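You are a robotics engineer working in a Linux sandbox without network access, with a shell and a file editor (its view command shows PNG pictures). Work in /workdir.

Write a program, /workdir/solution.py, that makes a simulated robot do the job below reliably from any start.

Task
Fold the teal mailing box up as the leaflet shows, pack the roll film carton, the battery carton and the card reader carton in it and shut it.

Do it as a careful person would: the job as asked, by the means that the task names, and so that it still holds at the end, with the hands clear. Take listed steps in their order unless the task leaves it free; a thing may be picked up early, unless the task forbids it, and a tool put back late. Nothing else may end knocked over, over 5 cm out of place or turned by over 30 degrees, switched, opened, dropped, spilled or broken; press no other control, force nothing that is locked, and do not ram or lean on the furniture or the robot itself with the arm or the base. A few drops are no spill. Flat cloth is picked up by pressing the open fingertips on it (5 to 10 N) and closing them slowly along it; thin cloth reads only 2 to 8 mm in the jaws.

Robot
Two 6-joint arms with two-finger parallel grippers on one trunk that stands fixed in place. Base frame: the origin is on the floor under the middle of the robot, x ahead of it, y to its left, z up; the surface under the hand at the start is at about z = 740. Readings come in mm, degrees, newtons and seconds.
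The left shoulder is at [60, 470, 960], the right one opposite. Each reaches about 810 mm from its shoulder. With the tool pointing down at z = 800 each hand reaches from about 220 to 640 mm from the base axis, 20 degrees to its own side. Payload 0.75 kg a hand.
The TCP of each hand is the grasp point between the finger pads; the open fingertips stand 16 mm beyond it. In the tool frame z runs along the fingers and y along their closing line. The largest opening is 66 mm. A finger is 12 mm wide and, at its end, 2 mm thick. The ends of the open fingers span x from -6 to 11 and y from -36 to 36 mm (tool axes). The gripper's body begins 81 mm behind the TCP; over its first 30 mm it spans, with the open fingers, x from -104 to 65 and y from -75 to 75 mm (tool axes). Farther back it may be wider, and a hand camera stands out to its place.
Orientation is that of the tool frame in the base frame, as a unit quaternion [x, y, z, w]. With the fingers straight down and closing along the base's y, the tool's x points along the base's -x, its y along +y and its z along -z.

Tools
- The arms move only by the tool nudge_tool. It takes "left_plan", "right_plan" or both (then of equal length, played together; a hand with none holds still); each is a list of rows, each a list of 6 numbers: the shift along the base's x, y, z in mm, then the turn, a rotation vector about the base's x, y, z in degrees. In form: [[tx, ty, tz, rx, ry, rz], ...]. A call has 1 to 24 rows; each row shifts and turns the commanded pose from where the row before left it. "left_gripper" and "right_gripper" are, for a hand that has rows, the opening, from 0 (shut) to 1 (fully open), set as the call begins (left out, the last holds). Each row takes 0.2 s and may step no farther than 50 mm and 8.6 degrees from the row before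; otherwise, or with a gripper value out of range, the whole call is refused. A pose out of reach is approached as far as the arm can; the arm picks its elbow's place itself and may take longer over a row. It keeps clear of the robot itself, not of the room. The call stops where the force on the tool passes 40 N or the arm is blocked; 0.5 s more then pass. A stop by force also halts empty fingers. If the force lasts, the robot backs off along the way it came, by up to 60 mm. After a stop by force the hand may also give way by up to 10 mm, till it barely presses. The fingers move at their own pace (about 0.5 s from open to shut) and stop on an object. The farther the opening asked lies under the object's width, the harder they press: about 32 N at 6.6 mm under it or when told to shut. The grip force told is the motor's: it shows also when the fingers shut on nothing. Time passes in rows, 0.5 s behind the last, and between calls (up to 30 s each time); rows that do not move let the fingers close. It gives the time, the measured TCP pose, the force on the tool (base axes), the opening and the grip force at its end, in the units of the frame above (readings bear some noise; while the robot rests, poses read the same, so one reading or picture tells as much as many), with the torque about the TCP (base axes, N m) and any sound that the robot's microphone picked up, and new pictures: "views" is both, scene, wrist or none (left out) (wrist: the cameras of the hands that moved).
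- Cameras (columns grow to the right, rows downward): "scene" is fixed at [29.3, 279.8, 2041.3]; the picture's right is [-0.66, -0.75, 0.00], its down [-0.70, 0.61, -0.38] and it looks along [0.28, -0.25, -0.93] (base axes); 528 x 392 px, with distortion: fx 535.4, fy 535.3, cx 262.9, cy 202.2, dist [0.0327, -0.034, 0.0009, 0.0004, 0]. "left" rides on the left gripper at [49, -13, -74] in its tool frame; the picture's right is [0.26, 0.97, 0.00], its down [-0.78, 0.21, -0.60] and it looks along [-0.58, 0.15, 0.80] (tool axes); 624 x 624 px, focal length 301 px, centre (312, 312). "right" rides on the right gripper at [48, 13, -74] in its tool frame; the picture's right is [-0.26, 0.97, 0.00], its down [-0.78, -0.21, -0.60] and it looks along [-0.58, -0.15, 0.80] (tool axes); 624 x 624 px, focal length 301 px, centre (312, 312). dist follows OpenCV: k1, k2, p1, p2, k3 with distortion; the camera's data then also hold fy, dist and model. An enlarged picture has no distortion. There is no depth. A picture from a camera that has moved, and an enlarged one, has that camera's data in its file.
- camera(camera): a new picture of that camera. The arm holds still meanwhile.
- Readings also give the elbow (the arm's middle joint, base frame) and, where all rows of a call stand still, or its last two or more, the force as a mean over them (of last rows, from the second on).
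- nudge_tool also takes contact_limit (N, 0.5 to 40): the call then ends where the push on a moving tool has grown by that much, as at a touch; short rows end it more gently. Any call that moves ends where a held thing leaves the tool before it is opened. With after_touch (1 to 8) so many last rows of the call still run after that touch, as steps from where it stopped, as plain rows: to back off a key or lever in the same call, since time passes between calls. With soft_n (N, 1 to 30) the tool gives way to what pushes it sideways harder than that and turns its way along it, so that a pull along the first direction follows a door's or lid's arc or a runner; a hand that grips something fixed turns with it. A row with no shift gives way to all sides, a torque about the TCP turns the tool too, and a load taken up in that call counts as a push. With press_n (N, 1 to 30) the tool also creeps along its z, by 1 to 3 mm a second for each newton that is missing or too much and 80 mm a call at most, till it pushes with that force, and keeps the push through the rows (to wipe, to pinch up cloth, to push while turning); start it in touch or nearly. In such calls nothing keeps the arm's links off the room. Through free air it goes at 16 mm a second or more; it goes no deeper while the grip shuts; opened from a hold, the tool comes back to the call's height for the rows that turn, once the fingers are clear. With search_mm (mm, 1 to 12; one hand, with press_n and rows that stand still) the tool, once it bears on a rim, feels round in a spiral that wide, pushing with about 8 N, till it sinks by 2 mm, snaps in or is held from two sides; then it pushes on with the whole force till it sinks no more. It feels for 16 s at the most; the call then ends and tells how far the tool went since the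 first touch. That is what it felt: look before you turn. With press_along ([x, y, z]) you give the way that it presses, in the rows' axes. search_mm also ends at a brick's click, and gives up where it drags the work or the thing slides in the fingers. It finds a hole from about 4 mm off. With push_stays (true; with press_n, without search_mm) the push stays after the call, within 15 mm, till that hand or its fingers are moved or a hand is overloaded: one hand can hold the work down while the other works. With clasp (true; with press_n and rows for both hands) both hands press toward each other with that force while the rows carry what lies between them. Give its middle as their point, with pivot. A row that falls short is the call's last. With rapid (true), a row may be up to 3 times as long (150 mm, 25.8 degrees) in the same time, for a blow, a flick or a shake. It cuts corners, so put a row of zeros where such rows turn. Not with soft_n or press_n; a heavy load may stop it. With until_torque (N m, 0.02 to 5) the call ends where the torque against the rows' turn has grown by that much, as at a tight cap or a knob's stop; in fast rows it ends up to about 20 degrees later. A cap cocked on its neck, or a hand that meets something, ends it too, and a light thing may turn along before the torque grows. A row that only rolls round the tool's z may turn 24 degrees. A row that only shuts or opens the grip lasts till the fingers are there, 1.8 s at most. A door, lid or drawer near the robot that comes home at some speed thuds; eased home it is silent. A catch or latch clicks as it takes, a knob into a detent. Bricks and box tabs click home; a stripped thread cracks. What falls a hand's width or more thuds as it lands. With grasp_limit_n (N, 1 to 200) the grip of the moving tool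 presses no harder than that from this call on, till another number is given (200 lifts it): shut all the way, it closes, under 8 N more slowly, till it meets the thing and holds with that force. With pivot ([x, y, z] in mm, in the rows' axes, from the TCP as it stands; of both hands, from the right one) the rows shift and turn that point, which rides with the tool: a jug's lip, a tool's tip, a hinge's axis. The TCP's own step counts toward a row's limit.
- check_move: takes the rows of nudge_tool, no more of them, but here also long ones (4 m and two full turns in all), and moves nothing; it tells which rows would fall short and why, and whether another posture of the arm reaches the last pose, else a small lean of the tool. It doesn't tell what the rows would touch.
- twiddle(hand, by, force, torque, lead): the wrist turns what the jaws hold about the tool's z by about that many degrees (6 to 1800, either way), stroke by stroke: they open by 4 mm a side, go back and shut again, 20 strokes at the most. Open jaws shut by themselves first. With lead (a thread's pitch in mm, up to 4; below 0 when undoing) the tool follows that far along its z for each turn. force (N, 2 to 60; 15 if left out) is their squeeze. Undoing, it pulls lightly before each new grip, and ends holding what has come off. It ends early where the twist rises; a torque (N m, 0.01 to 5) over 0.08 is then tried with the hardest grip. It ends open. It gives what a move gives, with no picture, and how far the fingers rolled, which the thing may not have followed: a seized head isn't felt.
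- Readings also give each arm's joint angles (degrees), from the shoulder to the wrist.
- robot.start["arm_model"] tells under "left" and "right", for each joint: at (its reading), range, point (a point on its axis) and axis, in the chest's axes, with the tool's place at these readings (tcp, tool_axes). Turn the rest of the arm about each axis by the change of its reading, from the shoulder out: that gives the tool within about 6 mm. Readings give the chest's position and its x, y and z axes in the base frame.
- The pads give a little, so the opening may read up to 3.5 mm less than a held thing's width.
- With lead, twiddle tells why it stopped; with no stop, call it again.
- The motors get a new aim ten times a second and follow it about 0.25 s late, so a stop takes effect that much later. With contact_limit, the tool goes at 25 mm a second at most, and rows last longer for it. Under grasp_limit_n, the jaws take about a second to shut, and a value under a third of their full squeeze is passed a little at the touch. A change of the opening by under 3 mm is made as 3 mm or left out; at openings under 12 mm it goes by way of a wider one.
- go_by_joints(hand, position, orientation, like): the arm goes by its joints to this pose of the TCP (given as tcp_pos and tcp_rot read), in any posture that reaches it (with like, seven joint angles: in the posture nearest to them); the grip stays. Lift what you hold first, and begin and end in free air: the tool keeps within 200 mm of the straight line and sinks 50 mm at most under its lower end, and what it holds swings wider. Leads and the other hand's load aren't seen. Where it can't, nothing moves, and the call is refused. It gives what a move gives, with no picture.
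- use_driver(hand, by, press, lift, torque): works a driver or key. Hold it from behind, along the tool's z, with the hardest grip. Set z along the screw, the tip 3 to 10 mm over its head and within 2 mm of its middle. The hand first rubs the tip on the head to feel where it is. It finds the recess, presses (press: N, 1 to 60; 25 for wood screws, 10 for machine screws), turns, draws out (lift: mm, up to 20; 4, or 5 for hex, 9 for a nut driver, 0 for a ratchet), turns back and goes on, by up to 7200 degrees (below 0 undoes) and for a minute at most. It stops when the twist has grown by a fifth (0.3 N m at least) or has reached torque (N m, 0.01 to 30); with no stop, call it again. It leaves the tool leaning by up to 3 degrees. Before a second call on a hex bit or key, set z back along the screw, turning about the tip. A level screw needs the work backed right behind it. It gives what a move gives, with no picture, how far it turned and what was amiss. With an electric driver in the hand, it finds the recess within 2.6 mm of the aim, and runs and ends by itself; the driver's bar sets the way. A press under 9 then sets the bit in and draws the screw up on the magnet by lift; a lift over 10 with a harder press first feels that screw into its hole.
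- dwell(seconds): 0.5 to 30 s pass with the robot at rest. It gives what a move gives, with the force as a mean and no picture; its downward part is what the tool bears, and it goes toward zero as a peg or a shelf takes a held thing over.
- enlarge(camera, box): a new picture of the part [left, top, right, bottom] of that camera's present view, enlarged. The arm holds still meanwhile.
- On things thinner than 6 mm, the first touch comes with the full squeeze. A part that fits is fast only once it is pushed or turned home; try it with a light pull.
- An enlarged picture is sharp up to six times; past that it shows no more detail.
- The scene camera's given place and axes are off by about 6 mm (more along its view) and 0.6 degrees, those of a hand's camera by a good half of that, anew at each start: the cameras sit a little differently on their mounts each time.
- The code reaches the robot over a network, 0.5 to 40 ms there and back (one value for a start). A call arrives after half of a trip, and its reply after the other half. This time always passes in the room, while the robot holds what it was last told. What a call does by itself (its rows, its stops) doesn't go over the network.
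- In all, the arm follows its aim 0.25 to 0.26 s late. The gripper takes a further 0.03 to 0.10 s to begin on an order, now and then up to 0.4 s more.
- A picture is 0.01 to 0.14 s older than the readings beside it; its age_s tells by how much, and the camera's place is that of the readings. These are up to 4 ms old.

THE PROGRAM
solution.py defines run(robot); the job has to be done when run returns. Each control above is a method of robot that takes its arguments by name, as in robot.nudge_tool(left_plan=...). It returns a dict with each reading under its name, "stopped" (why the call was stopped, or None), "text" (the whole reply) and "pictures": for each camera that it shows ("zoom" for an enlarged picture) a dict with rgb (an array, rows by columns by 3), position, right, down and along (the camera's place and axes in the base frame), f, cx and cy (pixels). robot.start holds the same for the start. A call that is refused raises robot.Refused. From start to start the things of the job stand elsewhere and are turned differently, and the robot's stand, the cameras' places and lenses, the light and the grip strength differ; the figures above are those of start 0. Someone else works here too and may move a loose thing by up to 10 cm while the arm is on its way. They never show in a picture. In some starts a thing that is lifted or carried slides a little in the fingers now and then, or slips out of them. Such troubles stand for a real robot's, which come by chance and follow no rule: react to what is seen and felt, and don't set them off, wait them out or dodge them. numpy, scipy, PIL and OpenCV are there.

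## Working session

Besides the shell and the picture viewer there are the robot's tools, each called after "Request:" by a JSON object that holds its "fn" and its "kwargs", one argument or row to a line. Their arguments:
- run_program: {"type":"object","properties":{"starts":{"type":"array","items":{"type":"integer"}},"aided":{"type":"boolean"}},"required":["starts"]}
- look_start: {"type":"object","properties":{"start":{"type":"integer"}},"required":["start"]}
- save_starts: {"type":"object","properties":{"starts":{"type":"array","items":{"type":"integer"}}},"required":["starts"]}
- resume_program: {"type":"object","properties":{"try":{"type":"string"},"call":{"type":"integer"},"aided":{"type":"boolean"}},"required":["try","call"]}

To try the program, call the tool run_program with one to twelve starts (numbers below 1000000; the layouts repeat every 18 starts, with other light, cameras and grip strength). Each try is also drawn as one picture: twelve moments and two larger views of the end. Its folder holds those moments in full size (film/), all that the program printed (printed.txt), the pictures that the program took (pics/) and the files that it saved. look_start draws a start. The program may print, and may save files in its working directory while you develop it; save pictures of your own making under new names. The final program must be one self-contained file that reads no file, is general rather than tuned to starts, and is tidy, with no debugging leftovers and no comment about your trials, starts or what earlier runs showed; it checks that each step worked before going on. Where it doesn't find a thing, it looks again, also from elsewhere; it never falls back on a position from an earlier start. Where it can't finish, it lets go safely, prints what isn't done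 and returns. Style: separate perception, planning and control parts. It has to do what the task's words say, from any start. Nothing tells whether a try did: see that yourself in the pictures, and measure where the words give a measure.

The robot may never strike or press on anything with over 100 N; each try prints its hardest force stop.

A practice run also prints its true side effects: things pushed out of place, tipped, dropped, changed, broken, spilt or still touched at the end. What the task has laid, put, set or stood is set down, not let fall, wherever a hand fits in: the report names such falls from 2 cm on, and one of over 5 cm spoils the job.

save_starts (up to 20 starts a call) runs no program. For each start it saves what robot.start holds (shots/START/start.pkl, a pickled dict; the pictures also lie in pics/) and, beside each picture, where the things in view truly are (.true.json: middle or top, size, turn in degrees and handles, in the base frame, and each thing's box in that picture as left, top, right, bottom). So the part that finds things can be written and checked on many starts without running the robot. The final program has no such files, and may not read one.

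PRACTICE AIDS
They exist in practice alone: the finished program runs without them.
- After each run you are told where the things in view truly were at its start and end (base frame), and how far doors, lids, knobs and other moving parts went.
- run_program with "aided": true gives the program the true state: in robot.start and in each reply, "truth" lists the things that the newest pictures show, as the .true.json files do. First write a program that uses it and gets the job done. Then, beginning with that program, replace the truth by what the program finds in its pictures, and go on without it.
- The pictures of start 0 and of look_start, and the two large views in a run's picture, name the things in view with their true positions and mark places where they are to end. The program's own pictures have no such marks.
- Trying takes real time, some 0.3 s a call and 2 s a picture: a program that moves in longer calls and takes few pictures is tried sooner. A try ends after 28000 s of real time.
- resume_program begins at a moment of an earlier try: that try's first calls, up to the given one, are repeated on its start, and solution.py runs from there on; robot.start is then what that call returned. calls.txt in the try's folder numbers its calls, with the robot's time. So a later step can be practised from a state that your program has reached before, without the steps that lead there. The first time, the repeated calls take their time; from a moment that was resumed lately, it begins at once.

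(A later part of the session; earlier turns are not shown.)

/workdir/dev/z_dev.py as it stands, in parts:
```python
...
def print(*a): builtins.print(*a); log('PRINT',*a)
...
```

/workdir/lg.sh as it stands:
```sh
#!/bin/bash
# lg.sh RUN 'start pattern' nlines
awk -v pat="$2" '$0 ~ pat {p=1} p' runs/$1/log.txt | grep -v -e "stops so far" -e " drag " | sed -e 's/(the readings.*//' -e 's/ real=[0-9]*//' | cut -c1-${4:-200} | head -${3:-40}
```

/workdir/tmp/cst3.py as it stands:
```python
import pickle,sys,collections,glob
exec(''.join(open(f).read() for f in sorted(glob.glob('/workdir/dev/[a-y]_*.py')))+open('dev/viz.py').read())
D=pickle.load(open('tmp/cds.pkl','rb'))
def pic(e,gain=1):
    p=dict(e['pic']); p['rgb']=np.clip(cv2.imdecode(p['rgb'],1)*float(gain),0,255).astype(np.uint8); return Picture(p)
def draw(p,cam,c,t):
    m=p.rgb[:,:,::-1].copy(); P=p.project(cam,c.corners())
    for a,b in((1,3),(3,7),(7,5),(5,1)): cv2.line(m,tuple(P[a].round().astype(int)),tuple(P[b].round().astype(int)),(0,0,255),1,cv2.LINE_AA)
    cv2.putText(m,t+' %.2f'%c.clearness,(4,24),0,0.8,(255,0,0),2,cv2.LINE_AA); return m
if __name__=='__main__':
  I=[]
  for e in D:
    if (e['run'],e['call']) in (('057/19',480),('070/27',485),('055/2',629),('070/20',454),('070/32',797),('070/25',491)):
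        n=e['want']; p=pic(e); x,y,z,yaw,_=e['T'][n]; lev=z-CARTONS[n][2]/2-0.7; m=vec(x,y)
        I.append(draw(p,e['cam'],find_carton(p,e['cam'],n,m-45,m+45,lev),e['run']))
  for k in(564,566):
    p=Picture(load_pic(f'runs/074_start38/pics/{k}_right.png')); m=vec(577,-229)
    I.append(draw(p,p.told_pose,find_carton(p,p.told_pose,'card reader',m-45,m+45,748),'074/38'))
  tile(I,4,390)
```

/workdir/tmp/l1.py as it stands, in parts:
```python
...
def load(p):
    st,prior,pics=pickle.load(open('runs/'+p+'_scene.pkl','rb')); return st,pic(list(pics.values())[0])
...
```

```bash
cd /workdir && grep -n "^def \|^class \|^[A-Z_]* = " dev/h_plan.py && sed -n '/^def is_over_base/,$p' dev/h_plan.py | head -120
```

```text
5:NO_PUSH = np.zeros(3)
8:class Mark:
19:def facing(z, x):
26:def leaning(heading, lean, roll=0.0):
32:def placed(point, axes, tool_point=(3, 0, 16)):
37:READY = vec(30, 10, 100, 0, 60, 0)
40:def posture(arm, tool):
50:def bearing(arm, point):
54:def finger_section(opening, back):
63:def finger_points(opening):
67:def block(xs, ys, zs, spacing=20):
72:BODY = np.concatenate([block((-22, 20), (-76, 76), (-74, -100)), block((-110, -40), (-26, 26), (-90, -140)),
76:def hand_points(tool, opening):
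80:def parking(arm, eye):
97:def overlook(arm, point, height):
105:def survey_postures(arm, box):
126:def crease_frame(angles, name):
133:def on_arc(frame, angle, radius, along=0.0, lift=0.0):
138:def lowest_tip(axes, opening=0.0, side=1):
144:class Room:
180:def slack(arm, tools):
191:def strained_slack(arm, mark, opening):
201:def swept(tools, opening):
205:def gap(first, second):
211:class Stroke:
241:ENOUGH = 16.0  # a margin (mm or degrees) beyond which more is no better
244:def rated(arm, strokes, box, room):
265:def best_pair(first, second):
279:def best_team(work, *helps):
292:def gap_to(arm, space):
298:def route(arm, goal, opening, room, other, lowest=0, forced=False):
331:def holds(arm, box, spots, force=19):
339:def next_stage(box, station):
349:def stages_between(box, goal):
355:def drags(arm, stages, room, force=9):
368:def tows(arm, stages, angles):
383:def normal_at(frame, angle):
387:def radial_at(frame, angle):
391:WIDTHS = dict(sideL=53.3, sideR=53.3, inner=52.1, wingL=45.0, wingR=45.0, flap=44.5)
394:def across_crease(name):
402:def levers(name, press=21):
427:def folds(angles, name, deepest, opening=64):
448:FRONT = ("front", "top", "inner")
451:def on_inner_wall(front, top, inner, radius, along=0.0):
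457:def front_lifts(angles, highest=64):
476:def inner_creasings(angles):
499:def rolls(angles, along):
530:def strip_presses(places=(-66, 66, -55, 55), across=-68, force=17):
539:def touching(axes, point, normal, depth):
546:def natural_axes(arm, box, point, leans, rolls=(90, -90, 0, 180), swings=(0, 25)):
553:def ear_pushes(arm, box, angles, name):
580:def side_pushes(arm, box, angles, name, deepest=102):
594:def ear_presses(angles, name):
615:PACKING = {"roll film": (0, 39.5, 0), "battery": (-31, -15, 90), "card reader": (31, -15, 90)}  # x, y, yaw
616:HOLD = vec(73, 53)  # half the floor that the wings and the flap leave free
617:HOVER = 78.0  # the height at which a carton clears the walls
620:def is_over_base(point):
624:def is_packed(carton):
629:def packing_places(carton, packed):
647:def carton_grips():
655:def onto_carton(place, grip, opening):
660:def best_carry(arm, carton, opening, goal, room):
678:COVER = ("back", "lid", "flap", "wingL", "wingR")
682:def lid_lifts(angles):
699:SHUT_FINGERS = np.concatenate([finger_section(0, back) for back in range(0, 50, 2)])
702:def against(m, axes, y, end):
710:HANDED_OVER = dict(back=90, lid=44)
713:def lid_pushes(angles):
736:def flap_pushes(angles, force=20, span=50):
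771:def lid_presses(angles):
def is_over_base(point):
    return (np.abs(point[:2]) < PANELS["base"][3].max(0)).all()


def is_packed(carton):
    """Whether a carton, given in the box's frame, lies where it leaves room for the wings and the flap."""
    return (np.abs(carton.corners()[:, :2] - (0, 1.7)) < HOLD + 3).all()


def packing_places(carton, packed):
    """Free places for a carton in the box's frame: first those near the planned one that leave the most room."""
    x, y, yaw = PACKING[carton.name]
    taken = Room(pose(-1000 * EZ), {}, cartons=packed)
    rim = block(*[(-side / 2, side / 2) for side in carton.size[:2]], (5, 5), 6)
    free, chosen = [], []
    for dx, dy, turned in product(range(-96, 97, 4), range(-84, 85, 2), (0, 90)):
        place = flat_pose(x + dx, y + dy, yaw + turned, CARD)
        points = apply(place, rim)
        spare = (HOLD + 2.5 - np.abs(points[:, :2] - (0, 1.7))).min()
        if spare > 1 and (spare := min(spare, taken.to_card(points), 4.5)) > 1:
            free.append((np.linalg.norm((dx, dy, turned / 3)) - 8 * spare, place))
    for _, place in sorted(free, key=lambda choice: choice[0]):
        if all(np.linalg.norm(place[:3, 3] - other[:3, 3]) > 7 for other in chosen):
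            chosen.append(place)
            yield place


def carton_grips():
    """Tool poses, in a carton's frame, that grip it across its width, the best liked first."""
    for cost, lean, tilt in sorted((abs(lean) / 10 + abs(tilt) / 3, lean, tilt) for lean, tilt
                                   in product((0, 12, -12, 24, -24, 34, -34), (0, 5, -5, 10, -10))):
        for flip in (1, -1):
            yield cost, placed((0, 0, 5), turn(EX * tilt) @ turn(EY * lean) @ facing(-EZ, flip * EX), (-1, 0, 16))


def onto_carton(place, grip, opening):
    """A stroke, in the base frame, that lowers the hand to its grip on a carton at this place."""
    return Stroke(opening, touches=(), lower=[Mark(pose(z * EZ) @ place @ grip, speed=100) for z in (HOVER, 0)])


def best_carry(arm, carton, opening, goal, room):
    """The grip with which the arm, its jaws this far open, can best take a carton to a place in the base frame.
    Gives its worth, the grip, and the carton's pose there."""
    def margin(place, grip, opening):
        found = rated(arm, [onto_carton(place, grip, opening)], np.eye(4), room)
        return found[0][0] if found else -np.inf

    best = -np.inf,
    for cost, grip in carton_grips():
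        if ENOUGH - cost <= best[0]:
            break
        taking = margin(carton.place, grip, opening)
        for place in (goal, goal @ flat_pose(0, 0, 180)) if taking - cost > best[0] else ():
            leaving = margin(place, grip, carton.size[1] + 9)
            best = max(best, (min(taking, leaving) - cost, grip, place), key=lambda choice: choice[0])
    return best


COVER = ("back", "lid", "flap", "wingL", "wingR")
LID_CREASE, FLAP_CREASE = PANELS["lid"][1][1], PANELS["flap"][1][1]


def lid_lifts(angles):
    """Strokes that take the flap by its faces and raise the back wall and the lid with it."""
    for lean, flip, highest in product((0, 15, -15, 30, -30), (1, -1), (80, 70)):
        def at(back, flap, radius=22, **more):
            m = panel_poses(dict(back=back, flap=flap))["flap"]
            axes = m[:3, :3] @ turn(EZ * lean) @ facing(-EY, flip * EX)
            return Mark(placed(apply(m, (0, FLAP_CREASE + radius, CARD / 2)), axes), speed=120, **more)

        back, flap = angles["back"] + 0.7 * angles["lid"], angles["flap"] + 0.3 * angles["lid"]
        rests = 0.59 * (highest - 16)
        yield Stroke(36, abs(lean) / 15 + (80 - highest) / 3, moves=COVER,
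                     grip=[at(back, flap, 65), at(back, flap)] + [at(back, flap, opening=0)] * 3,
                     lift=[at(a, np.interp(a, (0, 45, 80), (flap, 55, 42))) for a in np.linspace(back, highest, 8)[1:]]
                     + [at(a, 50) for a in np.linspace(highest, rests, 4)[1:]],
                     ease=[at(rests, 50, opening=36)] * 2 + [at(rests, 50, 65, opening=36)])


SHUT_FINGERS = np.concatenate([finger_section(0, back) for back in range(0, 50, 2)])


def against(m, axes, y, end):
    """The tool pose in which the shut fingers touch the outer face of a panel (pose m) that ends at `end`,
    their tip at `y`."""
    tool = placed(apply(m, (0, y, 0)), axes)
    points = apply(inverse(m) @ tool, SHUT_FINGERS)
    return pose(-points[points[:, 1] <= end, 2].max() * m[:3, 2]) @ tool


HANDED_OVER = dict(back=90, lid=44)


def lid_pushes(angles):
    """Strokes that push the lid over from behind till the wings are between the side walls, and later back the
    box up by its back wall."""
    for lean, swing, roll in product((30, 38), (0, 20, -20), (0, 90, 180, -90)):
        axes = leaning(swing - 90, lean, roll)

        def at(back, lid, radius, force=0.0, clear=0.0):
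            m = panel_poses(dict(back=back, lid=lid))["lid"]
            tool = against(m, axes, LID_CREASE + radius, FLAP_CREASE + 1)
            return Mark(pose(clear * EY) @ tool, force * m[:3, 2], 120)

        back, lid, last = angles["back"], angles["lid"], HANDED_OVER["lid"]
        behind = against(panel_poses(dict(back=88))["back"], axes, LID_CREASE - 10, LID_CREASE + 1)
        yield Stroke(0, abs(swing) / 20 + (roll != 0), moves=COVER,
                     lift=[at(back, lid, 108, clear=45), at(back, lid, 108)]
                     + [at(a, lid, 108, 2) for a in np.linspace(back, 91, 6)[1:]],
                     fold=[at(91, a, 105, 3) for a in np.linspace(lid, last, 6)[1:]],
                     prop=[at(91, last, 105, clear=30), Mark(pose((0, 25, 20)) @ behind), Mark(pose(15 * EY) @ behind),
                           Mark(behind, speed=60)],
                     brace=[Mark(behind, -3 * EY)],
                     ease=[Mark(pose(15 * EY) @ behind), Mark(pose((0, 25, 20)) @ behind)])


def flap_pushes(angles, force=20, span=50):
    """Strokes that first hold the box by its front wall and then take the lid over. With the jaws astride the
    flap's crease, one finger steers the flap in behind the front wall and the other brings the lid down."""
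    over_box = Room(np.eye(4), {**angles, **HANDED_OVER})
```

```bash
cd /workdir && cat tmp/cst2.py; echo ------; cat tmp/c8.py; (time python3 tmp/cst2.py 1) 2>&1 | tail -30
```

```text
import pickle,sys,collections,glob
exec(''.join(open(f).read() for f in sorted(glob.glob('/workdir/dev/[a-y]_*.py'))))
np.set_printoptions(precision=2,suppress=True,linewidth=200)
D=pickle.load(open('tmp/cds.pkl','rb')); gain=float(sys.argv[1])
def pic(e,gain=1):
    p=dict(e['pic']); p['rgb']=np.clip(cv2.imdecode(p['rgb'],1)*float(gain),0,255).astype(np.uint8); return Picture(p)
S=collections.defaultdict(list); ref={}
for e in D:
    n=e['want']
    if n not in CARTONS or n not in e['T']: continue
    p=pic(e,gain); x,y,z,yaw,_=e['T'][n]; lev=z-CARTONS[n][2]/2-0.7
    m=vec(x,y); lo,hi=(m-45,m+45) if e['kind']!='zoom' else (vec(210,-480),vec(690,80))
    c=find_carton(p,e['cam'],n,lo,hi,lev)
    d=c.place[:2,3]-m; ref.setdefault(e['run'],[]).append(d)
    S[n,e['kind']=='zoom',lev>745].append((c.clearness,d,wrap(yaw_of(c.place)-yaw,180),e['run'],e['call']))
for k in sorted(S):
    a=sorted(S[k],key=lambda v:v[0]); err=[(round(float(np.linalg.norm(v[1]-np.median(ref[v[3]],0))),1),v[3],v[4]) for v in a]
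    print(k,len(a),'low',[(round(float(v[0]),2),v[3],v[4]) for v in a[:3]],'med %.2f'%a[len(a)//2][0],'\n    err med',np.median([x[0] for x in err]),sorted(err)[-3:],'yaw',np.abs([v[2] for v in a]).max().round(1))
------
__name__='x'; exec(open('tmp/cst3.py').read())
p=Picture(load_pic('runs/074_start38/pics/566_right.png')); m=vec(577,-229)
print('new',[(dz,round(float((c:=find_carton(p,p.told_pose,'card reader',m-45,m+45,748+dz)).clearness),2),c.place[:2,3]) for dz in(-8,-6,-4,-2,0,2,4,6,8)])
# false positives: pictures in which the carton isn't in the searched region
F=collections.defaultdict(list); I=[]
for e in D:
    if e['kind']!='zoom' or not e['want']: continue
    p=pic(e)
    for n in CARTONS:
        if n not in e['T']: continue
        x,y,z,yaw,_=e['T'][n]
        if n==e['want'] and z>757.5:
            q=p.rgb.copy(); P=p.project(e['cam'],Carton(n,flat_pose(x,y,yaw,746),vec(*CARTONS[n])+(14,14,4),1).corners())
            cv2.fillConvexPoly(q,cv2.convexHull(P.round().astype(np.int32)),(60,60,60)); p2=pic(e); p2.rgb=q
            c=find_carton(p2,e['cam'],n,vec(210,-480),vec(690,260),747,True); F[n].append((round(float(c.clearness),2),e['run'],c.place[:2,3].round(),len(I))); I.append(draw(p2,e['cam'],c,n))
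for n in F: print(n,len(F[n]),sorted(F[n],key=lambda v:-v[0])[:6])
tile([I[v[3]] for n in F for v in sorted(F[n],key=lambda v:-v[0])[:(6 if n=='card reader' else 1)]],4,390)
('battery', False, False) 27 low [(0.87, '057/28', 484), (0.9, '054/11', 495), (0.9, '057/22', 471)] med 1.01 
    err med 1.5 [(3.5, '070/27', 477), (3.8, '055/2', 621), (4.4, '070/25', 491)] yaw 2.0
('battery', False, True) 47 low [(0.86, '055/14', 539), (0.88, '055/14', 541), (0.88, '070/23', 453)] med 1.00 
    err med 0.9 [(2.9, '055/2', 606), (3.0, '055/2', 608), (5.7, '054/2', 442)] yaw 0.9
('battery', True, False) 1 low [(0.97, '054/2', 468)] med 0.97 
    err med 1.7 [(1.7, '054/2', 468)] yaw 0.3
('battery', True, True) 26 low [(0.91, '070/31', 531), (0.93, '057/18', 465), (0.96, '057/35', 451)] med 0.99 
    err med 1.65 [(2.6, '070/29', 461), (2.7, '057/35', 451), (3.0, '070/24', 444)] yaw 0.8
('card reader', False, False) 22 low [(1.09, '054/11', 513), (1.09, '055/13', 543), (1.09, '055/14', 577)] med 1.09 
    err med 1.15 [(2.6, '070/31', 574), (2.9, '070/27', 519), (3.8, '070/25', 516)] yaw 1.2
('card reader', False, True) 45 low [(0.59, '070/27', 485), (0.86, '055/2', 629), (0.89, '055/14', 563)] med 0.97 
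    err med 0.7 [(1.9, '057/28', 490), (2.4, '070/20', 454), (2.5, '070/20', 452)] yaw 1.5
('card reader', True, True) 38 low [(0.91, '070/31', 552), (0.95, '054/2', 489), (0.95, '054/2', 501)] med 1.02 
    err med 0.9 [(2.1, '070/31', 552), (2.6, '057/35', 473), (2.8, '070/25', 494)] yaw 1.2
('roll film', False, False) 25 low [(0.93, '070/29', 458), (0.95, '070/24', 441), (0.95, '070/25', 470)] med 0.97 
    err med 1.4 [(3.6, '055/13', 501), (4.2, '070/25', 470), (4.9, '070/31', 528)] yaw 1.0
('roll film', False, True) 63 low [(0.0, '057/19', 480), (0.84, '070/31', 510), (0.84, '057/34', 419)] med 0.97 
    err med 1.1 [(6.8, '070/31', 510), (6.9, '070/31', 466), (7.4, '070/31', 482)] yaw 1.2
('roll film', True, True) 32 low [(0.76, '070/31', 508), (0.77, '070/31', 480), (0.8, '070/31', 464)] med 0.89 
    err med 1.65 [(3.0, '057/35', 427), (3.1, '070/24', 422), (3.8, '070/27', 438)] yaw 1.0

real	1m46.564s
user	1m45.479s
sys	0m1.114s
```

```bash
cd /workdir && (python3 tmp/cst2.py 1.25 > tmp/o125.txt 2>&1 &) ; (python3 tmp/cst2.py 0.7 > tmp/o07.txt 2>&1 &); python3 tmp/c8.py 2>&1 | tail -8 | cut -c1-600; sleep 60; grep -v "err med" tmp/o125.txt; grep -v "err med" tmp/o07.txt; nproc
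```

```text
new [(-8, 0.99, array([ 573.5, -227.6])), (-6, 0.99, array([ 573.4, -226.7])), (-4, 0.99, array([ 573.3, -226.4])), (-2, 0.99, array([ 573.7, -225.9])), (0, 0.98, array([ 574.3, -225.2])), (2, 0.97, array([ 574.2, -224.5])), (4, 0.96, array([ 574.5, -224.5])), (6, 0.92, array([ 574.1, -224.5])), (8, 0.92, array([ 574.6, -223.5]))]
roll film 32 [(0.0, '054/11', array([ -66., -626.]), 0), (0.0, '054/11', array([ -66., -626.]), 1), (0.0, '054/14', array([ -66., -626.]), 4), (0.0, '054/14', array([ -66., -626.]), 5), (0.0, '054/14', array([ -66., -626.]), 6), (0.0, '054/2', array([ -66., -626.]), 13)]
battery 26 [(0.46, '055/13', array([ 464., -292.]), 29), (0.46, '070/31', array([ 452., -262.]), 88), (0.43, '057/19', array([ 497., -393.]), 43), (0.42, '070/26', array([ 494., -341.]), 76), (0.0, '054/11', array([ -51., -611.]), 2), (0.0, '054/14', array([ -51., -611.]), 7)]
card reader 38 [(0.57, '054/8', array([641., 225.]), 26), (0.57, '055/13', array([ 465., -238.]), 30), (0.56, '054/8', array([641., 225.]), 25), (0.55, '054/11', array([234.,  40.]), 3), (0.55, '054/8', array([640., 224.]), 24), (0.54, '054/14', array([234., 129.]), 8)]
('battery', False, False) 27 low [(0.73, '054/2', 482), (0.78, '057/28', 484), (0.81, '054/11', 495)] med 0.99 
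('battery', False, True) 47 low [(0.77, '070/23', 453), (0.81, '070/23', 455), (0.81, '055/14', 539)] med 1.00 
('battery', True, False) 1 low [(0.9, '054/2', 468)] med 0.90 
('battery', True, True) 26 low [(0.91, '057/28', 465), (0.93, '070/31', 531), (0.94, '055/2', 603)] med 0.98 
('card reader', False, False) 22 low [(1.09, '054/11', 513), (1.09, '055/13', 543), (1.09, '055/14', 577)] med 1.09 
('card reader', False, True) 45 low [(0.57, '055/2', 629), (0.57, '070/27', 485), (0.69, '070/32', 803)] med 0.94 
('card reader', True, True) 38 low [(0.52, '054/2', 501), (0.53, '054/2', 497), (0.53, '054/2', 493)] med 1.00 
('roll film', False, False) 25 low [(0.94, '070/29', 458), (0.96, '054/8', 497), (0.96, '070/24', 441)] med 0.97 
('roll film', False, True) 63 low [(0.0, '057/19', 480), (0.84, '057/34', 419), (0.85, '070/31', 510)] med 0.97 
('roll film', True, True) 32 low [(0.77, '070/31', 508), (0.78, '070/31', 480), (0.81, '070/31', 464)] med 0.90 
('battery', False, False) 27 low [(0.86, '057/28', 484), (0.87, '054/11', 495), (0.89, '057/22', 471)] med 1.01 
('battery', False, True) 47 low [(0.85, '055/14', 539), (0.87, '055/14', 541), (0.87, '070/23', 453)] med 0.99 
('battery', True, False) 1 low [(0.96, '054/2', 468)] med 0.96 
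('battery', True, True) 26 low [(0.88, '070/31', 531), (0.91, '057/18', 465), (0.94, '057/21', 421)] med 0.97 
('card reader', False, False) 22 low [(1.09, '054/11', 513), (1.09, '055/13', 543), (1.09, '055/14', 577)] med 1.09 
('card reader', False, True) 45 low [(0.49, '070/27', 485), (0.85, '055/2', 629), (0.88, '055/14', 563)] med 0.96 
('card reader', True, True) 38 low [(0.9, '070/31', 552), (0.95, '054/2', 489), (0.95, '054/2', 497)] med 1.00 
('roll film', False, False) 25 low [(0.91, '070/29', 458), (0.93, '070/24', 441), (0.94, '070/25', 470)] med 0.96 
('roll film', False, True) 63 low [(0.0, '057/19', 480), (0.83, '070/31', 510), (0.83, '070/31', 466)] med 0.97 
('roll film', True, True) 32 low [(0.74, '070/31', 508), (0.76, '070/31', 480), (0.78, '070/31', 464)] med 0.86 
2
```

```bash
cd /workdir && cat tmp/ends.py | head -30; python3 tmp/ends.py 2>&1 | tail -40; ls runs/074_start36 | head; sed -n 140,180p dev/h_plan.py
```

```text
import sys,glob,pickle,os
SHORT={'left side':'sL','right side':'sR','front wall':'front','wall top':'top','inner wall':'inner','back wall':'back','lid':'lid','lid flap':'flap','left lid wing':'wL','right lid wing':'wR'}
for run in sorted(sum((glob.glob('/workdir/runs/'+g) for g in sys.argv[1:]),[])):
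    C=pickle.load(open(run+'/log.pkl','rb')); known={}; dw=None
    for i,c in enumerate(C):
        for t in c[2].get('truth',[]):
            n=t['name'].replace('teal mailing box','').strip()
            if n in SHORT: known[SHORT[n]]=(round(t['now'],1),i)
    print(os.path.basename(run),len(C),{k:v for k,v in known.items() if k in('back','lid','flap','top','inner','front')})
calls.txt
film
film.png
pics
printed.txt
solution.py
    slope = axes[2, 0]
    return vec(3.25 if abs(slope) < 0.03 else -2 if slope > 0 else 8.5, side * opening / 2, 16)


class Room:
    """What a hand has to keep clear of: the robot's plate, the table, the card, the leaflet that leans back beyond
    FAR, and the things that lie to the RIGHT."""

    FAR, FAR_SLOPE = 490.0, 0.5
    RIGHT, RIGHT_HEIGHT = -60.0, 42.0

    def __init__(self, box, angles, far=FAR, cartons=()):
        self.table, self.far = box[2, 3], far
        self.cards = {name: (inverse(box @ m), np.r_[PANELS[name][3].min(0), 0], np.r_[PANELS[name][3].max(0), CARD])
                      for name, m in panel_poses(angles).items()}
        self.lying = {name for name, m in panel_poses(angles).items() if m[2, 2] > 0.99}
        for carton in cartons:
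            self.cards[carton.name] = inverse(carton.place), carton.size * (-0.5, -0.5, 0), carton.size * (0.5, 0.5, 1)

    def to_card(self, points, but=()):
        nearest = np.inf
        for name, (back, low, high) in self.cards.items():
            if name not in but:
                p = apply(back, points)
                nearest = min(nearest, np.linalg.norm(np.maximum(np.maximum(low - p, p - high), 0), axis=1).min())
        return nearest

    def clearance(self, tools, opening, working=True, but=()):
        """The least distance (mm) of a hand at these poses. Working fingers may touch the table and the card."""
        fingers, body = (np.concatenate([apply(tool, part) for tool in tools])
                         for part in (finger_points(opening), BODY))
        x, y, z = np.concatenate([fingers, body]).T
        free = body if working else np.concatenate([fingers, body])
        height = z - self.table
        return min(np.maximum(x - PLATE_X, z - PLATE_Z).min(),
                   np.maximum(self.far + self.FAR_SLOPE * height - x, self.RIGHT - y).min(),
                   np.maximum(y - self.RIGHT, height - self.RIGHT_HEIGHT).min() if not working else np.inf,
                   free[:, 2].min() - self.table, self.to_card(free, but) - 4)


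def slack(arm, tools):
```

```bash
cd /workdir && cat dev/i_rig.py; sed -n 180,330p dev/h_plan.py
```

```text
# ----------------------------------------------------------------------------------------------------------------------
# Control: the soft arms, the calls to the robot, and the moves of the two hands
# ----------------------------------------------------------------------------------------------------------------------

class Arm:
    """One arm's state. Its paths list, for each row of 0.2 s, the true joint angles and the tool's push."""

    # By how many degrees each joint stays off its command:
    SAG = vec(0, 0.203, 0.088, 0.705, 0.6, 0)  # for each N m of the arm's weight
    REST = vec(0, 0.147, 0.086, 0, 0, 0)  # always
    FRICTION = vec(0.138, 0.57, 0.076, 0.106, 0.238, 0.168)  # against its motion
    LOAD_FRICTION = vec(0, 0.084, 0.102, 0, 0, 0)  # against its motion, for each N m of the arm's weight
    GIVE = vec(0.25, 0.21, 0.14, 0.8, 0.48, 2.0)  # for each N m of the tool's push

    def __init__(self, hand):
        self.hand = hand
        self.told = Kinematics(hand)
        self.model = ArmModel(hand)
        self.readings = self.sent = self.wanted = self.trail = None
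        self.heading, self.strain, self.adrift = np.ones(6), np.zeros(6), True
        self.opening, self.asked_opening, self.force, self.push = 66.0, 66.0, 0.0, NO_PUSH

    def update(self, reply):
        q = np.delete(reply[self.hand + "_joint angles"], 2)
        told = pose(reply[self.hand + "_tcp_pos"], Rotation.from_quat(reply[self.hand + "_tcp_rot"]).as_matrix())
        finer = self.told.solve(told, q)
        self.readings = (finer + q) / 2 if finer is not None and np.abs(finer - q).max() < 0.5 else q
        self.opening, self.force = reply[self.hand + "_opening"], np.linalg.norm(reply[self.hand + "_force"])

    def freeze(self, push):
        """Aims at where the arm is, midway in its joints' friction, which then holds it there."""
        self.wanted, self.heading = self.readings, np.zeros(6)
        self.push, self.strain = push, self.strain_of(self.joints, push)

    def reset(self):
        """After a stop the robot aims at about where it is."""
        self.freeze(NO_PUSH)
        self.sent, self.adrift = self.command(*self.stance), True

    @property
    def pinching(self):
        return self.opening > self.asked_opening + 1.2

    @property
    def stance(self):
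        return self.aim, self.push

    @property
    def kin(self):
        return self.model.kin

    @property
    def joints(self):
        return self.readings + self.model.offset

    @property
    def aim(self):
        return self.wanted + self.model.offset

    @property
    def tool(self):
        return self.kin.forward(self.joints)

    @property
    def aimed_tool(self):
        return self.kin.forward(self.aim)

    def strain_of(self, joints, push):
        return self.GIVE * (push @ self.kin.jacobian(joints)[:3]) / 1000

    def command(self, joints, push):
        """The joint command that brings the soft joints to these angles, against weight and friction,
        while the tool pushes with this force. In a hard press the shoulder's friction is always taken to be
        against it, or the press would fade whenever that joint turns back."""
        wanted = joints - self.model.offset
        strain = self.strain_of(joints, push)
        step = wanted + strain - self.wanted - self.strain
        self.heading = np.where(np.abs(step) > 0.004, np.sign(step), self.heading)
        if push[2] < -20:
            self.heading[1] = np.sign(strain[1])
        self.wanted, self.strain, self.push = wanted, strain, push
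        load = self.told.weight_torques(wanted)
        drag = self.FRICTION + self.LOAD_FRICTION * np.abs(load)
        return wanted + strain - self.SAG * load - self.REST + self.heading * drag

    def rewind(self, row, shortfall):
        """The last call ended with this row, so many mm short of its aim."""
        before, after = self.trail[row - 1:row + 1]
        length = np.linalg.norm((self.told.forward(after[0]) - self.told.forward(before[0]))[:3, 3])
        share, self.adrift = min(shortfall / max(length, 0.1), 1), True
        self.sent, self.wanted, self.strain, self.push = (b + share * (a - b) for a, b in zip(before, after))

    def rows(self, path):
        rows, self.trail = [], [(self.sent, self.wanted, self.strain, self.push)]
        for joints, push in path:
            command = self.command(joints, push)
            a, b = self.told.forward(self.sent), self.told.forward(command)
            row = np.r_[b[:3, 3] - a[:3, 3], rotvec(b[:3, :3] @ a[:3, :3].T)]
            excess = max(np.linalg.norm(row[:3]) / 49.5, np.linalg.norm(row[3:]) / 8.5)
            if excess > 1:
                row /= excess
                command = self.told.solve(pose(a[:3, 3] + row[:3], turn(row[3:]) @ a[:3, :3]), command)
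            rows.append(row.tolist())
            self.sent = command
            self.trail.append((self.sent, self.wanted, self.strain, self.push))
        return rows

    def line(self, marks, start=None):
        """A path along straight lines through these marks."""
        q, push = start or self.stance
        a, path = self.kin.forward(q), []
        for mark in marks:
            b = mark.tool
            steps = max(np.linalg.norm(b[:3, 3] - a[:3, 3]) / (0.2 * mark.speed), np.linalg.norm(mark.push - push) / 13,
                        np.linalg.norm(rotvec(b[:3, :3] @ a[:3, :3].T)) / min(6.0, 2.0 + 0.04 * mark.speed), 0.5)
            steps = int(np.ceil(steps - 0.05))
            for s in np.arange(1, steps + 1) / steps:
                q = self.kin.solve(blend(a, b, s), q)
                if self.kin.margin(q) < 1:
                    raise Trouble(f"the {self.hand} hand can't reach {b[:3, 3].round()}")
                path.append((q, push + s * (mark.push - push)))
            a, push = b, mark.push
        return path

    def swing(self, goal, start=None):
        """A path that is straight in the joints."""
        start = self.aim if start is None else start
        poses = [self.kin.forward(start + s * (goal - start)) for s in np.linspace(0, 1, 13)]
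        steps = max(max(np.linalg.norm(b[:3, 3] - a[:3, 3]) / 36, np.linalg.norm(rotvec(b @ inverse(a))) / 7)
                    for a, b in zip(poses, poses[1:])) * 12
        steps = int(max(steps, np.abs(goal - start).max() / 10)) + 1
        return [(start + (goal - start) * (i + 1) / steps, NO_PUSH) for i in range(steps)]


class Rig:
    """Talks to the robot."""

    def __init__(self, robot):
        self.robot = robot
        self.arms = {hand: Arm(hand) for hand in HANDS}
        self.note(robot.start)

    def note(self, reply):
        self.reply = reply
        for arm in self.arms.values():
            if arm.hand + "_tcp_pos" in reply:
                arm.update(reply)
        return reply

    def call(self, name, **arguments):
        return self.note(getattr(self.robot, name)(**arguments))

    def jump(self, hand, joints):
        """Goes by the joints, which also makes the commanded pose known."""
        arm = self.arms[hand]
        arm.wanted = arm.readings
        command = arm.command(joints, NO_PUSH)
        goal = arm.told.forward(command)
        self.call("go_by_joints", hand=hand, position=goal[:3, 3].tolist(),
                  orientation=Rotation.from_matrix(goal[:3, :3]).as_quat().tolist(),
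                  like=np.insert(command, 2, 0).tolist())
        arm.sent, arm.adrift = command, False

    def play(self, paths, openings=None, rest=0, carrying=False, **options):
        """Plays the hands' paths together, with the fingers set to these openings (mm) as they begin."""
        openings = openings or {}
        paths = {hand: list(paths.get(hand) or [self.arms[hand].stance]) for hand in {**paths, **openings}}
        length, first = max(map(len, paths.values())) + rest, 0
        while first < length:
            arguments = dict(options)
            for hand, path in paths.items():
                path += [path[-1]] * (length - len(path))
                arguments[hand + "_plan"] = self.arms[hand].rows(path[first:first + 24])
                if hand in openings:
                    self.arms[hand].asked_opening = min(openings[hand], 66.0)
                    arguments[hand + "_gripper"] = self.arms[hand].asked_opening / 66.0
            reply = self.call("nudge_tool", **arguments)
            if reply["stopped"]:
                for hand, arm in self.arms.items():
                    paths.setdefault(hand, [arm.stance])
                    arm.reset()
                if carrying or "left the tool" not in reply["stopped"]:
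                    raise Trouble("a move was cut short: " + reply["stopped"])
                first += int(re.search(r"row (\d+)", reply["stopped"] + " row 1").group(1))
            else:
                first += self.rows_played(paths, reply["text"])

    def rows_played(self, hands, text):
        """A call ends with a row that falls short of its aim, which does no harm if it is by little."""
        found = re.search(r"(left|right) hand out of reach.*?row (\d+).*?short by ([\d.]+) mm and ([\d.]+)", text)
        if not found:
            return 24
        row, shift, angle = int(found[2]), float(found[3]), float(found[4])
        for hand in hands:
            self.arms[hand].rewind(row, shift * (hand == found[1]))
        if shift > 7 or angle > 3:
            raise Trouble(f"a pose was out of the {found[1]} hand's reach")
        return row

    def picture(self, camera):
        return Picture(self.call("camera", camera=camera)["pictures"][camera])

    def close_up(self, camera_pose, points):
        """The scene camera's enlarged picture of these points."""
        whole = self.robot.start["pictures"]["scene"]
        height, width = whole["rgb"].shape[:2]
        p = apply(inverse(camera_pose), points)
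        pixels = p[:, :2] / p[:, 2:] * whole["f"] + (whole["cx"], whole["cy"])
        low = np.clip(pixels.min(0) - 6, 0, (width - 40, height - 40))
        high = np.clip(pixels.max(0) + 6, low + 40, (width, height))
        return Picture(self.call("enlarge", camera="scene", box=[int(v) for v in (*low, *high)])["pictures"]["zoom"])


def slack(arm, tools):
    """How many degrees the arm keeps from its joints' ends, from a stretched elbow and from a straight wrist."""
    q, least = posture(arm, tools[0]), np.inf
    for tool in tools:
        q = None if q is None else arm.kin.solve(tool, q)
        if q is None:
            return -99.0
        least = min(least, arm.kin.margin(q) - 3, q[2] - 27, q[4] - 10, 110 - abs(q[3]))
    return least


def strained_slack(arm, mark, opening):
    """A push is made by aiming beyond the mark. That aim, too, has to be in reach and clear of the robot."""
    q = posture(arm, mark.tool)
    if q is None:
        return -99.0
    q = q + arm.strain_of(q, mark.push)
    x, _, z = hand_points(arm.kin.forward(q), opening).T
    return min(3 * (arm.kin.margin(q) - 2), np.maximum(x - PLATE_X, z - PLATE_Z).min())


def swept(tools, opening):
    return cKDTree(np.concatenate([hand_points(tool, opening) for tool in tools]))


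def gap(first, second):
    """The least distance between the spaces that two hands sweep."""
    small, large = sorted((first, second), key=lambda tree: tree.n)
    return min(large.query(small.data, distance_upper_bound=40)[0].min(), 40.0)


class Stroke:
    """A way for one hand to do something: an opening (mm) and named runs of marks in the box's frame.
    `cost` tells how much less it is liked than others. `touches` names the standing panels that the fingers
    may come near, `moves` the panels that will have left their place, and `shared` the runs for which the other
    hand's work is planned, if not all."""

    def __init__(self, opening, cost=0.0, touches=PANELS, moves=(), shared=(), **runs):
        self.opening, self.cost, self.runs = opening, cost, runs
        self.touches, self.moves, self.shared = touches, moves, shared

    def marks(self, box, *names):
        return [mark.seen_from(box) for name in names or self.runs for mark in self.runs[name]]

    def seen_from(self, frame):
        return Stroke(self.opening, self.cost, self.touches, self.moves, self.shared,
                      **{name: self.marks(frame, name) for name in self.runs})

    def tools(self, box, *names):
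        kept = []
        for mark in self.marks(box, *names):
            changes = [np.abs(mark.tool - tool) for tool in kept]
            if all(change.max() > 10 or change[:3, :3].max() > 0.15 for change in changes):
                kept.append(mark.tool)
        return kept

    @property
    def widest(self):
        return max(mark.opening or self.opening for marks in self.runs.values() for mark in marks)


ENOUGH = 16.0  # a margin (mm or degrees) beyond which more is no better


def rated(arm, strokes, box, room):
    """Those of the strokes that can be done, each with the least of its margins and the space it sweeps."""
    found = []
    for stroke in strokes:
        tools = stroke.tools(box)
        margin = min(slack(arm, tools), ENOUGH)
        if margin > 0:
            margin = min(margin, strained_slack(arm, max(stroke.marks(box), key=lambda mark: mark.push @ mark.push),
                                                stroke.widest))
        if margin > 0:
            descent = np.concatenate([apply(tools[0], finger_points(stroke.opening)) + z * EZ for z in range(0, 41, 8)])
            margin = min(margin, room.clearance(tools, stroke.widest, but=stroke.moves),
                         3 * (room.to_card(descent) - 3))
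        if margin > 0 and stroke.touches is not PANELS:
            fingers = np.concatenate([apply(tool, finger_points(stroke.opening)) for tool in tools])
            margin = min(margin, 2 * (room.to_card(fingers, room.lying.union(stroke.touches)) - 4))
        if margin > 0:
            found.append((margin, stroke, swept(stroke.tools(box, *stroke.shared), stroke.widest)))
    return found


def best_pair(first, second):
    """Of two hands' rated strokes, the two that go together best, and their worth."""
    def worth(a, b, apart=np.inf):
        margin = min(a[0], b[0], apart - 12)
        return margin - a[1].cost - b[1].cost if margin > 0 else -np.inf

    best = -np.inf, None, None
    for a, b in sorted(product(first, second), key=lambda pair: -worth(*pair)):
        if worth(a, b) <= best[0]:
            break
        best = max(best, (worth(a, b, gap(a[2], b[2])), a[1], b[1]), key=lambda choice: choice[0])
    return best


def best_team(work, *helps):
    """The rated stroke of one hand that goes best with each of several jobs of the other hand.
    Gives its worth, the stroke and the other hand's strokes."""
    best = -np.inf,
    for choice in sorted(work, key=lambda choice: choice[1].cost - choice[0]):
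        if choice[0] - choice[1].cost <= best[0]:
            break
        pairs = [best_pair([choice], job) for job in helps]
        worth = min((pair[0] for pair in pairs), default=choice[0] - choice[1].cost)
        best = max(best, (worth, choice[1], *(pair[2] for pair in pairs)), key=lambda team: team[0])
    return best


def gap_to(arm, space):
    """The least distance from an arm's hand and forearm to the space that the other hand sweeps."""
    tool, joints, _ = arm.kin.chain(arm.joints)
    return min(gap(space, swept([tool], round(arm.opening))), space.query(np.linspace(*joints[2:4], 20))[0].min() - 36)


def route(arm, goal, opening, room, other, lowest=0, forced=False):
    """A clear path in free air, no lower than this over the table, from where the arm is aimed to a tool pose,
    which it comes down on. If `forced`, the best path is taken however tight it is."""
    end = posture(arm, goal)
    if end is None:
        raise Trouble(f"the {arm.hand} hand can't reach {goal[:3, 3].round()}")
    width, best = max(opening, round(arm.opening)), (-np.inf, None)
    for back, height in product((0, 50, 110, 200), (50, 100, 150, 220, 290)):
        over = []
        for tool in (arm.aimed_tool, goal):
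            rise = pose((0, 0, max(room.table + max(height, lowest) - apply(tool, (3, 0, 16))[2], 0))) @ tool
            over.append([rise, pose(back * unit(vec(0, -arm.kin.sign, 0))) @ rise])
        try:
            up = arm.line([Mark(tool) for tool in over[0]], (arm.aim, NO_PUSH))
            down = arm.line([Mark(tool) for tool in over[1]], (end, NO_PUSH))[::-1]
        except Trouble:
            continue
        across = arm.swing(down[0][0], up[-1][0])
        tools = [arm.kin.forward(q) for q in np.linspace(up[-1][0], down[0][0], 2 * len(across) + 1)]
        margin = min(room.clearance(tools, width, working=False) - 4, min(q[4] for q, _ in up + down) - 6, 12)
        if other:
            tools += [arm.kin.forward(q) for q, _ in up[1:] + down[:-1]]
            margin = min(margin, gap_to(other, swept(tools, width)) - 8)
        if margin > best[0]:
            best = margin, up + across + down[1:] + [(end, NO_PUSH)]
        if margin >= 12:
            break
    if best[1] is None or best[0] < -2 and not forced:
        raise Trouble(f"the {arm.hand} hand finds no clear way")
    return [step for step, before in zip(best[1], [None] + best[1])
            if before is None or np.abs(step[0] - before[0]).max() > 1e-3]
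```

```bash
cd /workdir && cat > tmp/land.py <<'EOF'
import sys,glob,pickle,os
import numpy as np
np.set_printoptions(precision=1,suppress=True,linewidth=200)
for run in sorted(sum((glob.glob('/workdir/runs/'+g) for g in sys.argv[1:]),[])):
    C=pickle.load(open(run+'/log.pkl','rb')); box=None; out={}; first={}
    for i,c in enumerate(C):
        T={t['name']:t for t in c[2].get('truth',[])}
        if 'teal mailing box' in T: box=T['teal mailing box']
        if box is None: continue
        a=np.radians(box['yaw']); R=np.array([[np.cos(a),np.sin(a)],[-np.sin(a),np.cos(a)]])
        for n in('roll film','battery','card reader'):
            t=T.get(n+' carton')
            if t and 'teal mailing box' in T:
                p=R@(np.array(t['centre'][:2])-box['centre'][:2])
                if (np.abs(p)<80).all() and t['centre'][2]<760:
                    v=np.r_[p,(t['yaw']-box['yaw']+45)%90-45]; out[n]=v; first.setdefault(n,v)
    print(os.path.basename(run),*[f"{n[:4]} {first[n]} -> {out[n]}" for n in out])
EOF
python3 tmp/land.py '070_*' '057_*'; ./lg.sh 070_start23 "packing the card" 28
```

```text
057_start18 roll [-2. 32.  0.] -> [-2. 45.  0.] batt [-30. -18.  -1.] -> [-32. -15.  -2.] card [ 28. -17.   0.] -> [ 31. -13.   0.]
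057_start19 roll [-0.8 35.   1. ] -> [-1. 37.  2.] batt [-31. -16.   0.] -> [-32. -17.   0.] card [ 31. -15.   1.] -> [ 30. -16.   1.]
057_start21 roll [-4.6 34.9  0. ] -> [ 1. 38.  0.] batt [-31.7 -15.6   0. ] -> [-31. -18.   0.] card [ 28.2 -13.5   1. ] -> [ 30. -13.   0.]
057_start22 roll [ 2.4 37.   0. ] -> [ 2.7 38.1  1. ] batt [-30.7 -17.5   0. ] -> [-30.5 -16.1   1. ] card [ 31.3 -14.5   0. ] -> [ 31.5 -13.9   1. ]
057_start28 roll [ 0. 35. -1.] -> [ 1. 36. -1.] batt [-31. -15.  -1.] -> [-30. -16.  -1.] card [ 33. -13.   0.] -> [ 31. -20.   0.]
057_start30 roll [ 0.4 35.   1. ] -> [-0.4 39.   1. ] batt [-28.7 -17.5  -1. ] -> [-29.4 -17.    0. ] card [ 31.3 -15.5   1. ] -> [ 33.6 -17.8   1. ]
057_start34 roll [ 2. 37.  0.] -> [ 1. 40.  1.] batt [-31. -16.  -1.] -> [-32. -16.  -1.] card [ 29. -15.  -1.] -> [ 28. -15.  -1.]
057_start35 roll [ 1.9 35.3  1. ] -> [ 3. 30.  0.] batt [-29.7 -15.7   0. ] -> [-29. -25.  -1.] card [ 33.6 -17.1   1. ] -> [ 34. -25.  -1.]
070_start20 roll [ 3.3 38.3  0. ] -> [ 2.3 38.3  0. ] batt [-31.9 -16.3  -1. ] -> [-30.  -15.1  -1. ] card [ 32.2 -16.8   0. ] -> [ 31.2 -15.9   0. ]
070_start23 roll [ 1.8 36.3  1. ] -> [ 2.8 36.4  1. ] batt [-30.7 -15.7   0. ] -> [-30.8 -14.7   0. ] card [ 29.5 -15.5   1. ] -> [ 31.4 -14.3   0. ]
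070_start24 roll [-0.4 35.1  1. ] -> [-1.2 37.   2. ] batt [-31.9 -17.3  -1. ] -> [-31.6 -17.8  -1. ] card [ 26.2 -16.2   0. ] -> [ 27.3 -13.7   0. ]
070_start25 roll [-1.4 35.  -1. ] -> [-1.4 36.  -1. ] batt [-31.3 -18.5  -1. ] -> [-31.3 -19.5  -1. ] card [ 31.7 -18.6  -1. ] -> [ 29.7 -16.5  -1. ]
070_start26 roll [ 4.2 36.6 -1. ] -> [ 3.8 37.9 -1. ] batt [-30.5 -16.3  -3. ] -> [-29.7 -18.3  -2. ] card [ 31.9 -16.8  -1. ] -> [ 31.5 -15.8   0. ]
070_start27 roll [-1.1 36.   0. ] -> [-1. 37.  0.] batt [-30.7 -16.7   0. ] -> [-31. -17.  -1.] card [ 28. -17.   0.] -> [ 28. -17.  -1.]
070_start29 roll [ 1.1 37.3  1. ] -> [ 1.1 37.3  2. ] batt [-30.5 -16.3   1. ] -> [-27.4 -17.    0. ] card [ 33.9 -16.5   1. ] -> [ 33.9 -16.5   1. ]
070_start31 roll [ 1.4 37.2  1. ] -> [ 0.7 38.2  1. ] batt [-31.1 -14.2   0. ] -> [-32.8 -14.9   1. ] card [ 30.  -12.9   0. ] -> [ 29.4 -14.5   0. ]
070_start32 roll [ 0. 35.  0.] -> [-0.6 36.   0. ] batt [-33. -17.   0.] -> [-30.7 -16.5   0. ] card [ 29. -21.   0.] -> [ 30.3 -17.5   0. ]
070_start33 roll [ 0. 38. -1.] -> [ 0. 39. -2.] batt [-30. -14.   0.] -> [-30. -15.   0.] card [ 32. -16.   0.] -> [ 31. -14.   0.]
== #470 t=1067 packing the card reader carton 1
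  #471 carton card reader [ 374.2 -213.1  747.5] 81.0 38.0 c0.81 | T ([369.0, -217.0, 758.0], 81.0, 0)
  #473  R[56 -246 93] e[1 -2 2] F[-6 -7 3] o61.8 T 334 34 -5 front=90 inner=96 earFL=90 flap=49 earFR=90 sideR=89 top=83
  #474 carton card reader [ 375.4 -212.8  747.5] 80.9 38.0 c0.78 | T ([369.0, -217.0, 758.0], 81.0, 0)
  #475  R[57 -245 56] e[1 -1 1] F[0 0 3] o61.8 T 334 34 -5 front=90 inner=96 earFL=90 flap=49 earFR=90 sideR=89 top=83
  #476 carton card reader [ 375.2 -212.8  747.5] 81.0 38.0 c0.78 | T ([369.0, -217.0, 758.0], 81.0, 0)
  #477 pick R[57 -244 52] e[0 -0 1] F[2 1 4] o61.8 T 334 34 -5 front=90 inner=96 earFL=90 flap=49 earFR=90 sideR=89 top=83
  #478 pick R[57 -243 13] e[1 1 1] F[1 2 3] o61.8 T 334 34 -5 front=90 inner=96 earFL=90 flap=49 earFR=90 sideR=89 top=83
  #479 pick R[58 -243 9] e[2 0 11] F[-10 -12 26] o62.7 T 334 34 -5 front=90 inner=96 earFL=90 flap=49 earFR=90 sideR=89 top=83
  #480 pick R[56 -245 10] e[-1 -1 -2] F[-1 -1 -6] o61.8 T 334 34 -5 front=90 inner=96 earFL=90 flap=49 earFR=90 sideR=89 top=83
  #481 pick R[57 -244 13] e[1 -0 1] F[3 2 -1] o37.2 T 334 34 -5 front=90 inner=96 earFL=90 flap=49 earFR=90 sideR=89 top=83
  #482 pick R[56 -245 36] e[-0 -1 -1] F[-2 -1 -6] o37.2 T 334 34 -5 front=90 inner=96 earFL=90 flap=49 earFR=90 sideR=89 top=83
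  #483 put R[47 -53 98] e[-2 -1 -0] F[-9 -15 -1] o37.2 T 334 34 -5 back=19 front=90 inner=96 earBL=91 earFL=90 sideL=89 earBR=91 earFR=90 wingR=90 sideR=89 top=83
  #484 put R[30 -19 85] e[-1 -0 0] F[-3 -4 2] o37.2 T 334 34 -5 back=19 front=90 inner=96 earBL=91 earFL=90 sideL=89 earBR=91 earFR=90 wingR=90 sideR=89 top=83
  in hand [-0.5  0.   0. ] 0
  #486 put R[30 -19 11] e[-1 -1 -0] F[-1 -3 2] o37.2 T 334 34 -5 back=19 front=90 inner=96 earBL=91 earFL=90 sideL=89 earBR=91 earFR=90 sideR=89 top=83
  #487 settle R[34 -20 11] e[3 -2 -0] F[4 8 -6] o37.2 T 334 34 -5 back=19 front=90 inner=96 earBL=91 earFL=90 sideL=89 earBR=91 earFR=90 sideR=89 top=83
  #488 settle R[29 -17 12] e[-2 1 1] F[2 3 -6] o37.2 T 334 34 -5 back=19 front=90 inner=96 earBL=91 earFL=90 sideL=89 earBR=91 earFR=90 sideR=89 top=83
  #489 settle R[31 -20 12] e[-1 -2 0] F[2 5 3] o37.2 T 334 34 -5 back=19 front=90 inner=96 earBL=91 earFL=90 sideL=89 earBR=91 earFR=90 sideR=89 top=83
  #490 put R[32 -20 7] e[0 -2 0] F[-1 -1 6] o37.2 T 334 34 -5 back=19 front=90 inner=96 earBL=91 earFL=90 sideL=89 earBR=91 earFR=90 sideR=89 top=83
  #491 put R[31 -21 4] e[0 -2 -2] F[-5 -9 5] o47.1 T 334 34 -5 back=19 front=90 inner=96 earBL=91 earFL=90 sideL=89 earBR=91 earFR=90 sideR=89 top=83
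  #492 put R[32 -21 84] e[1 -2 -1] F[-0 0 -4] o47.3 T 334 34 -5 back=19 front=90 inner=96 earBL=91 earFL=90 sideL=89 earBR=91 earFR=90 wingR=90 sideR=89 top=83
  #493 carton card reader [367.9  21.1 742.5] 86.0 38.0 c0.89 | T ([364.0, 16.0, 753.0], -95.0, 0)
  #495 fit 0.85 as 0.02 box [337.8  38.4] -4.2 front=87 top=91 inner=89 back=18 flap=49 sideL=89 wingL=91 earFL=90 earBL=92 sideR=89 wingR=91 earFR=90 earBR=92 | T 334 34 -5 wingL=91 flap=49 wingR=90
== #495 t=1106 shutting the lid 1
  worth 8.4
  #498 press R[-1 -68 58] e[-1 -0 1] F[1 -7 22] o0.0 T 334 34 -5 back=19 front=90 inner=96 earBL=91 earFL=91 sideL=89 earBR=91 earFR=91 sideR=89 top=83
  #500 lift+fold L[-0 -1 130] e[-0 1 -0] F[-6 8 2] o0.0 T 335 34 -5 front=90 inner=96 earFL=91 wingL=91 sideL=89 lid=45 flap=49 earFR=91 wingR=90 sideR=89 top=83
```

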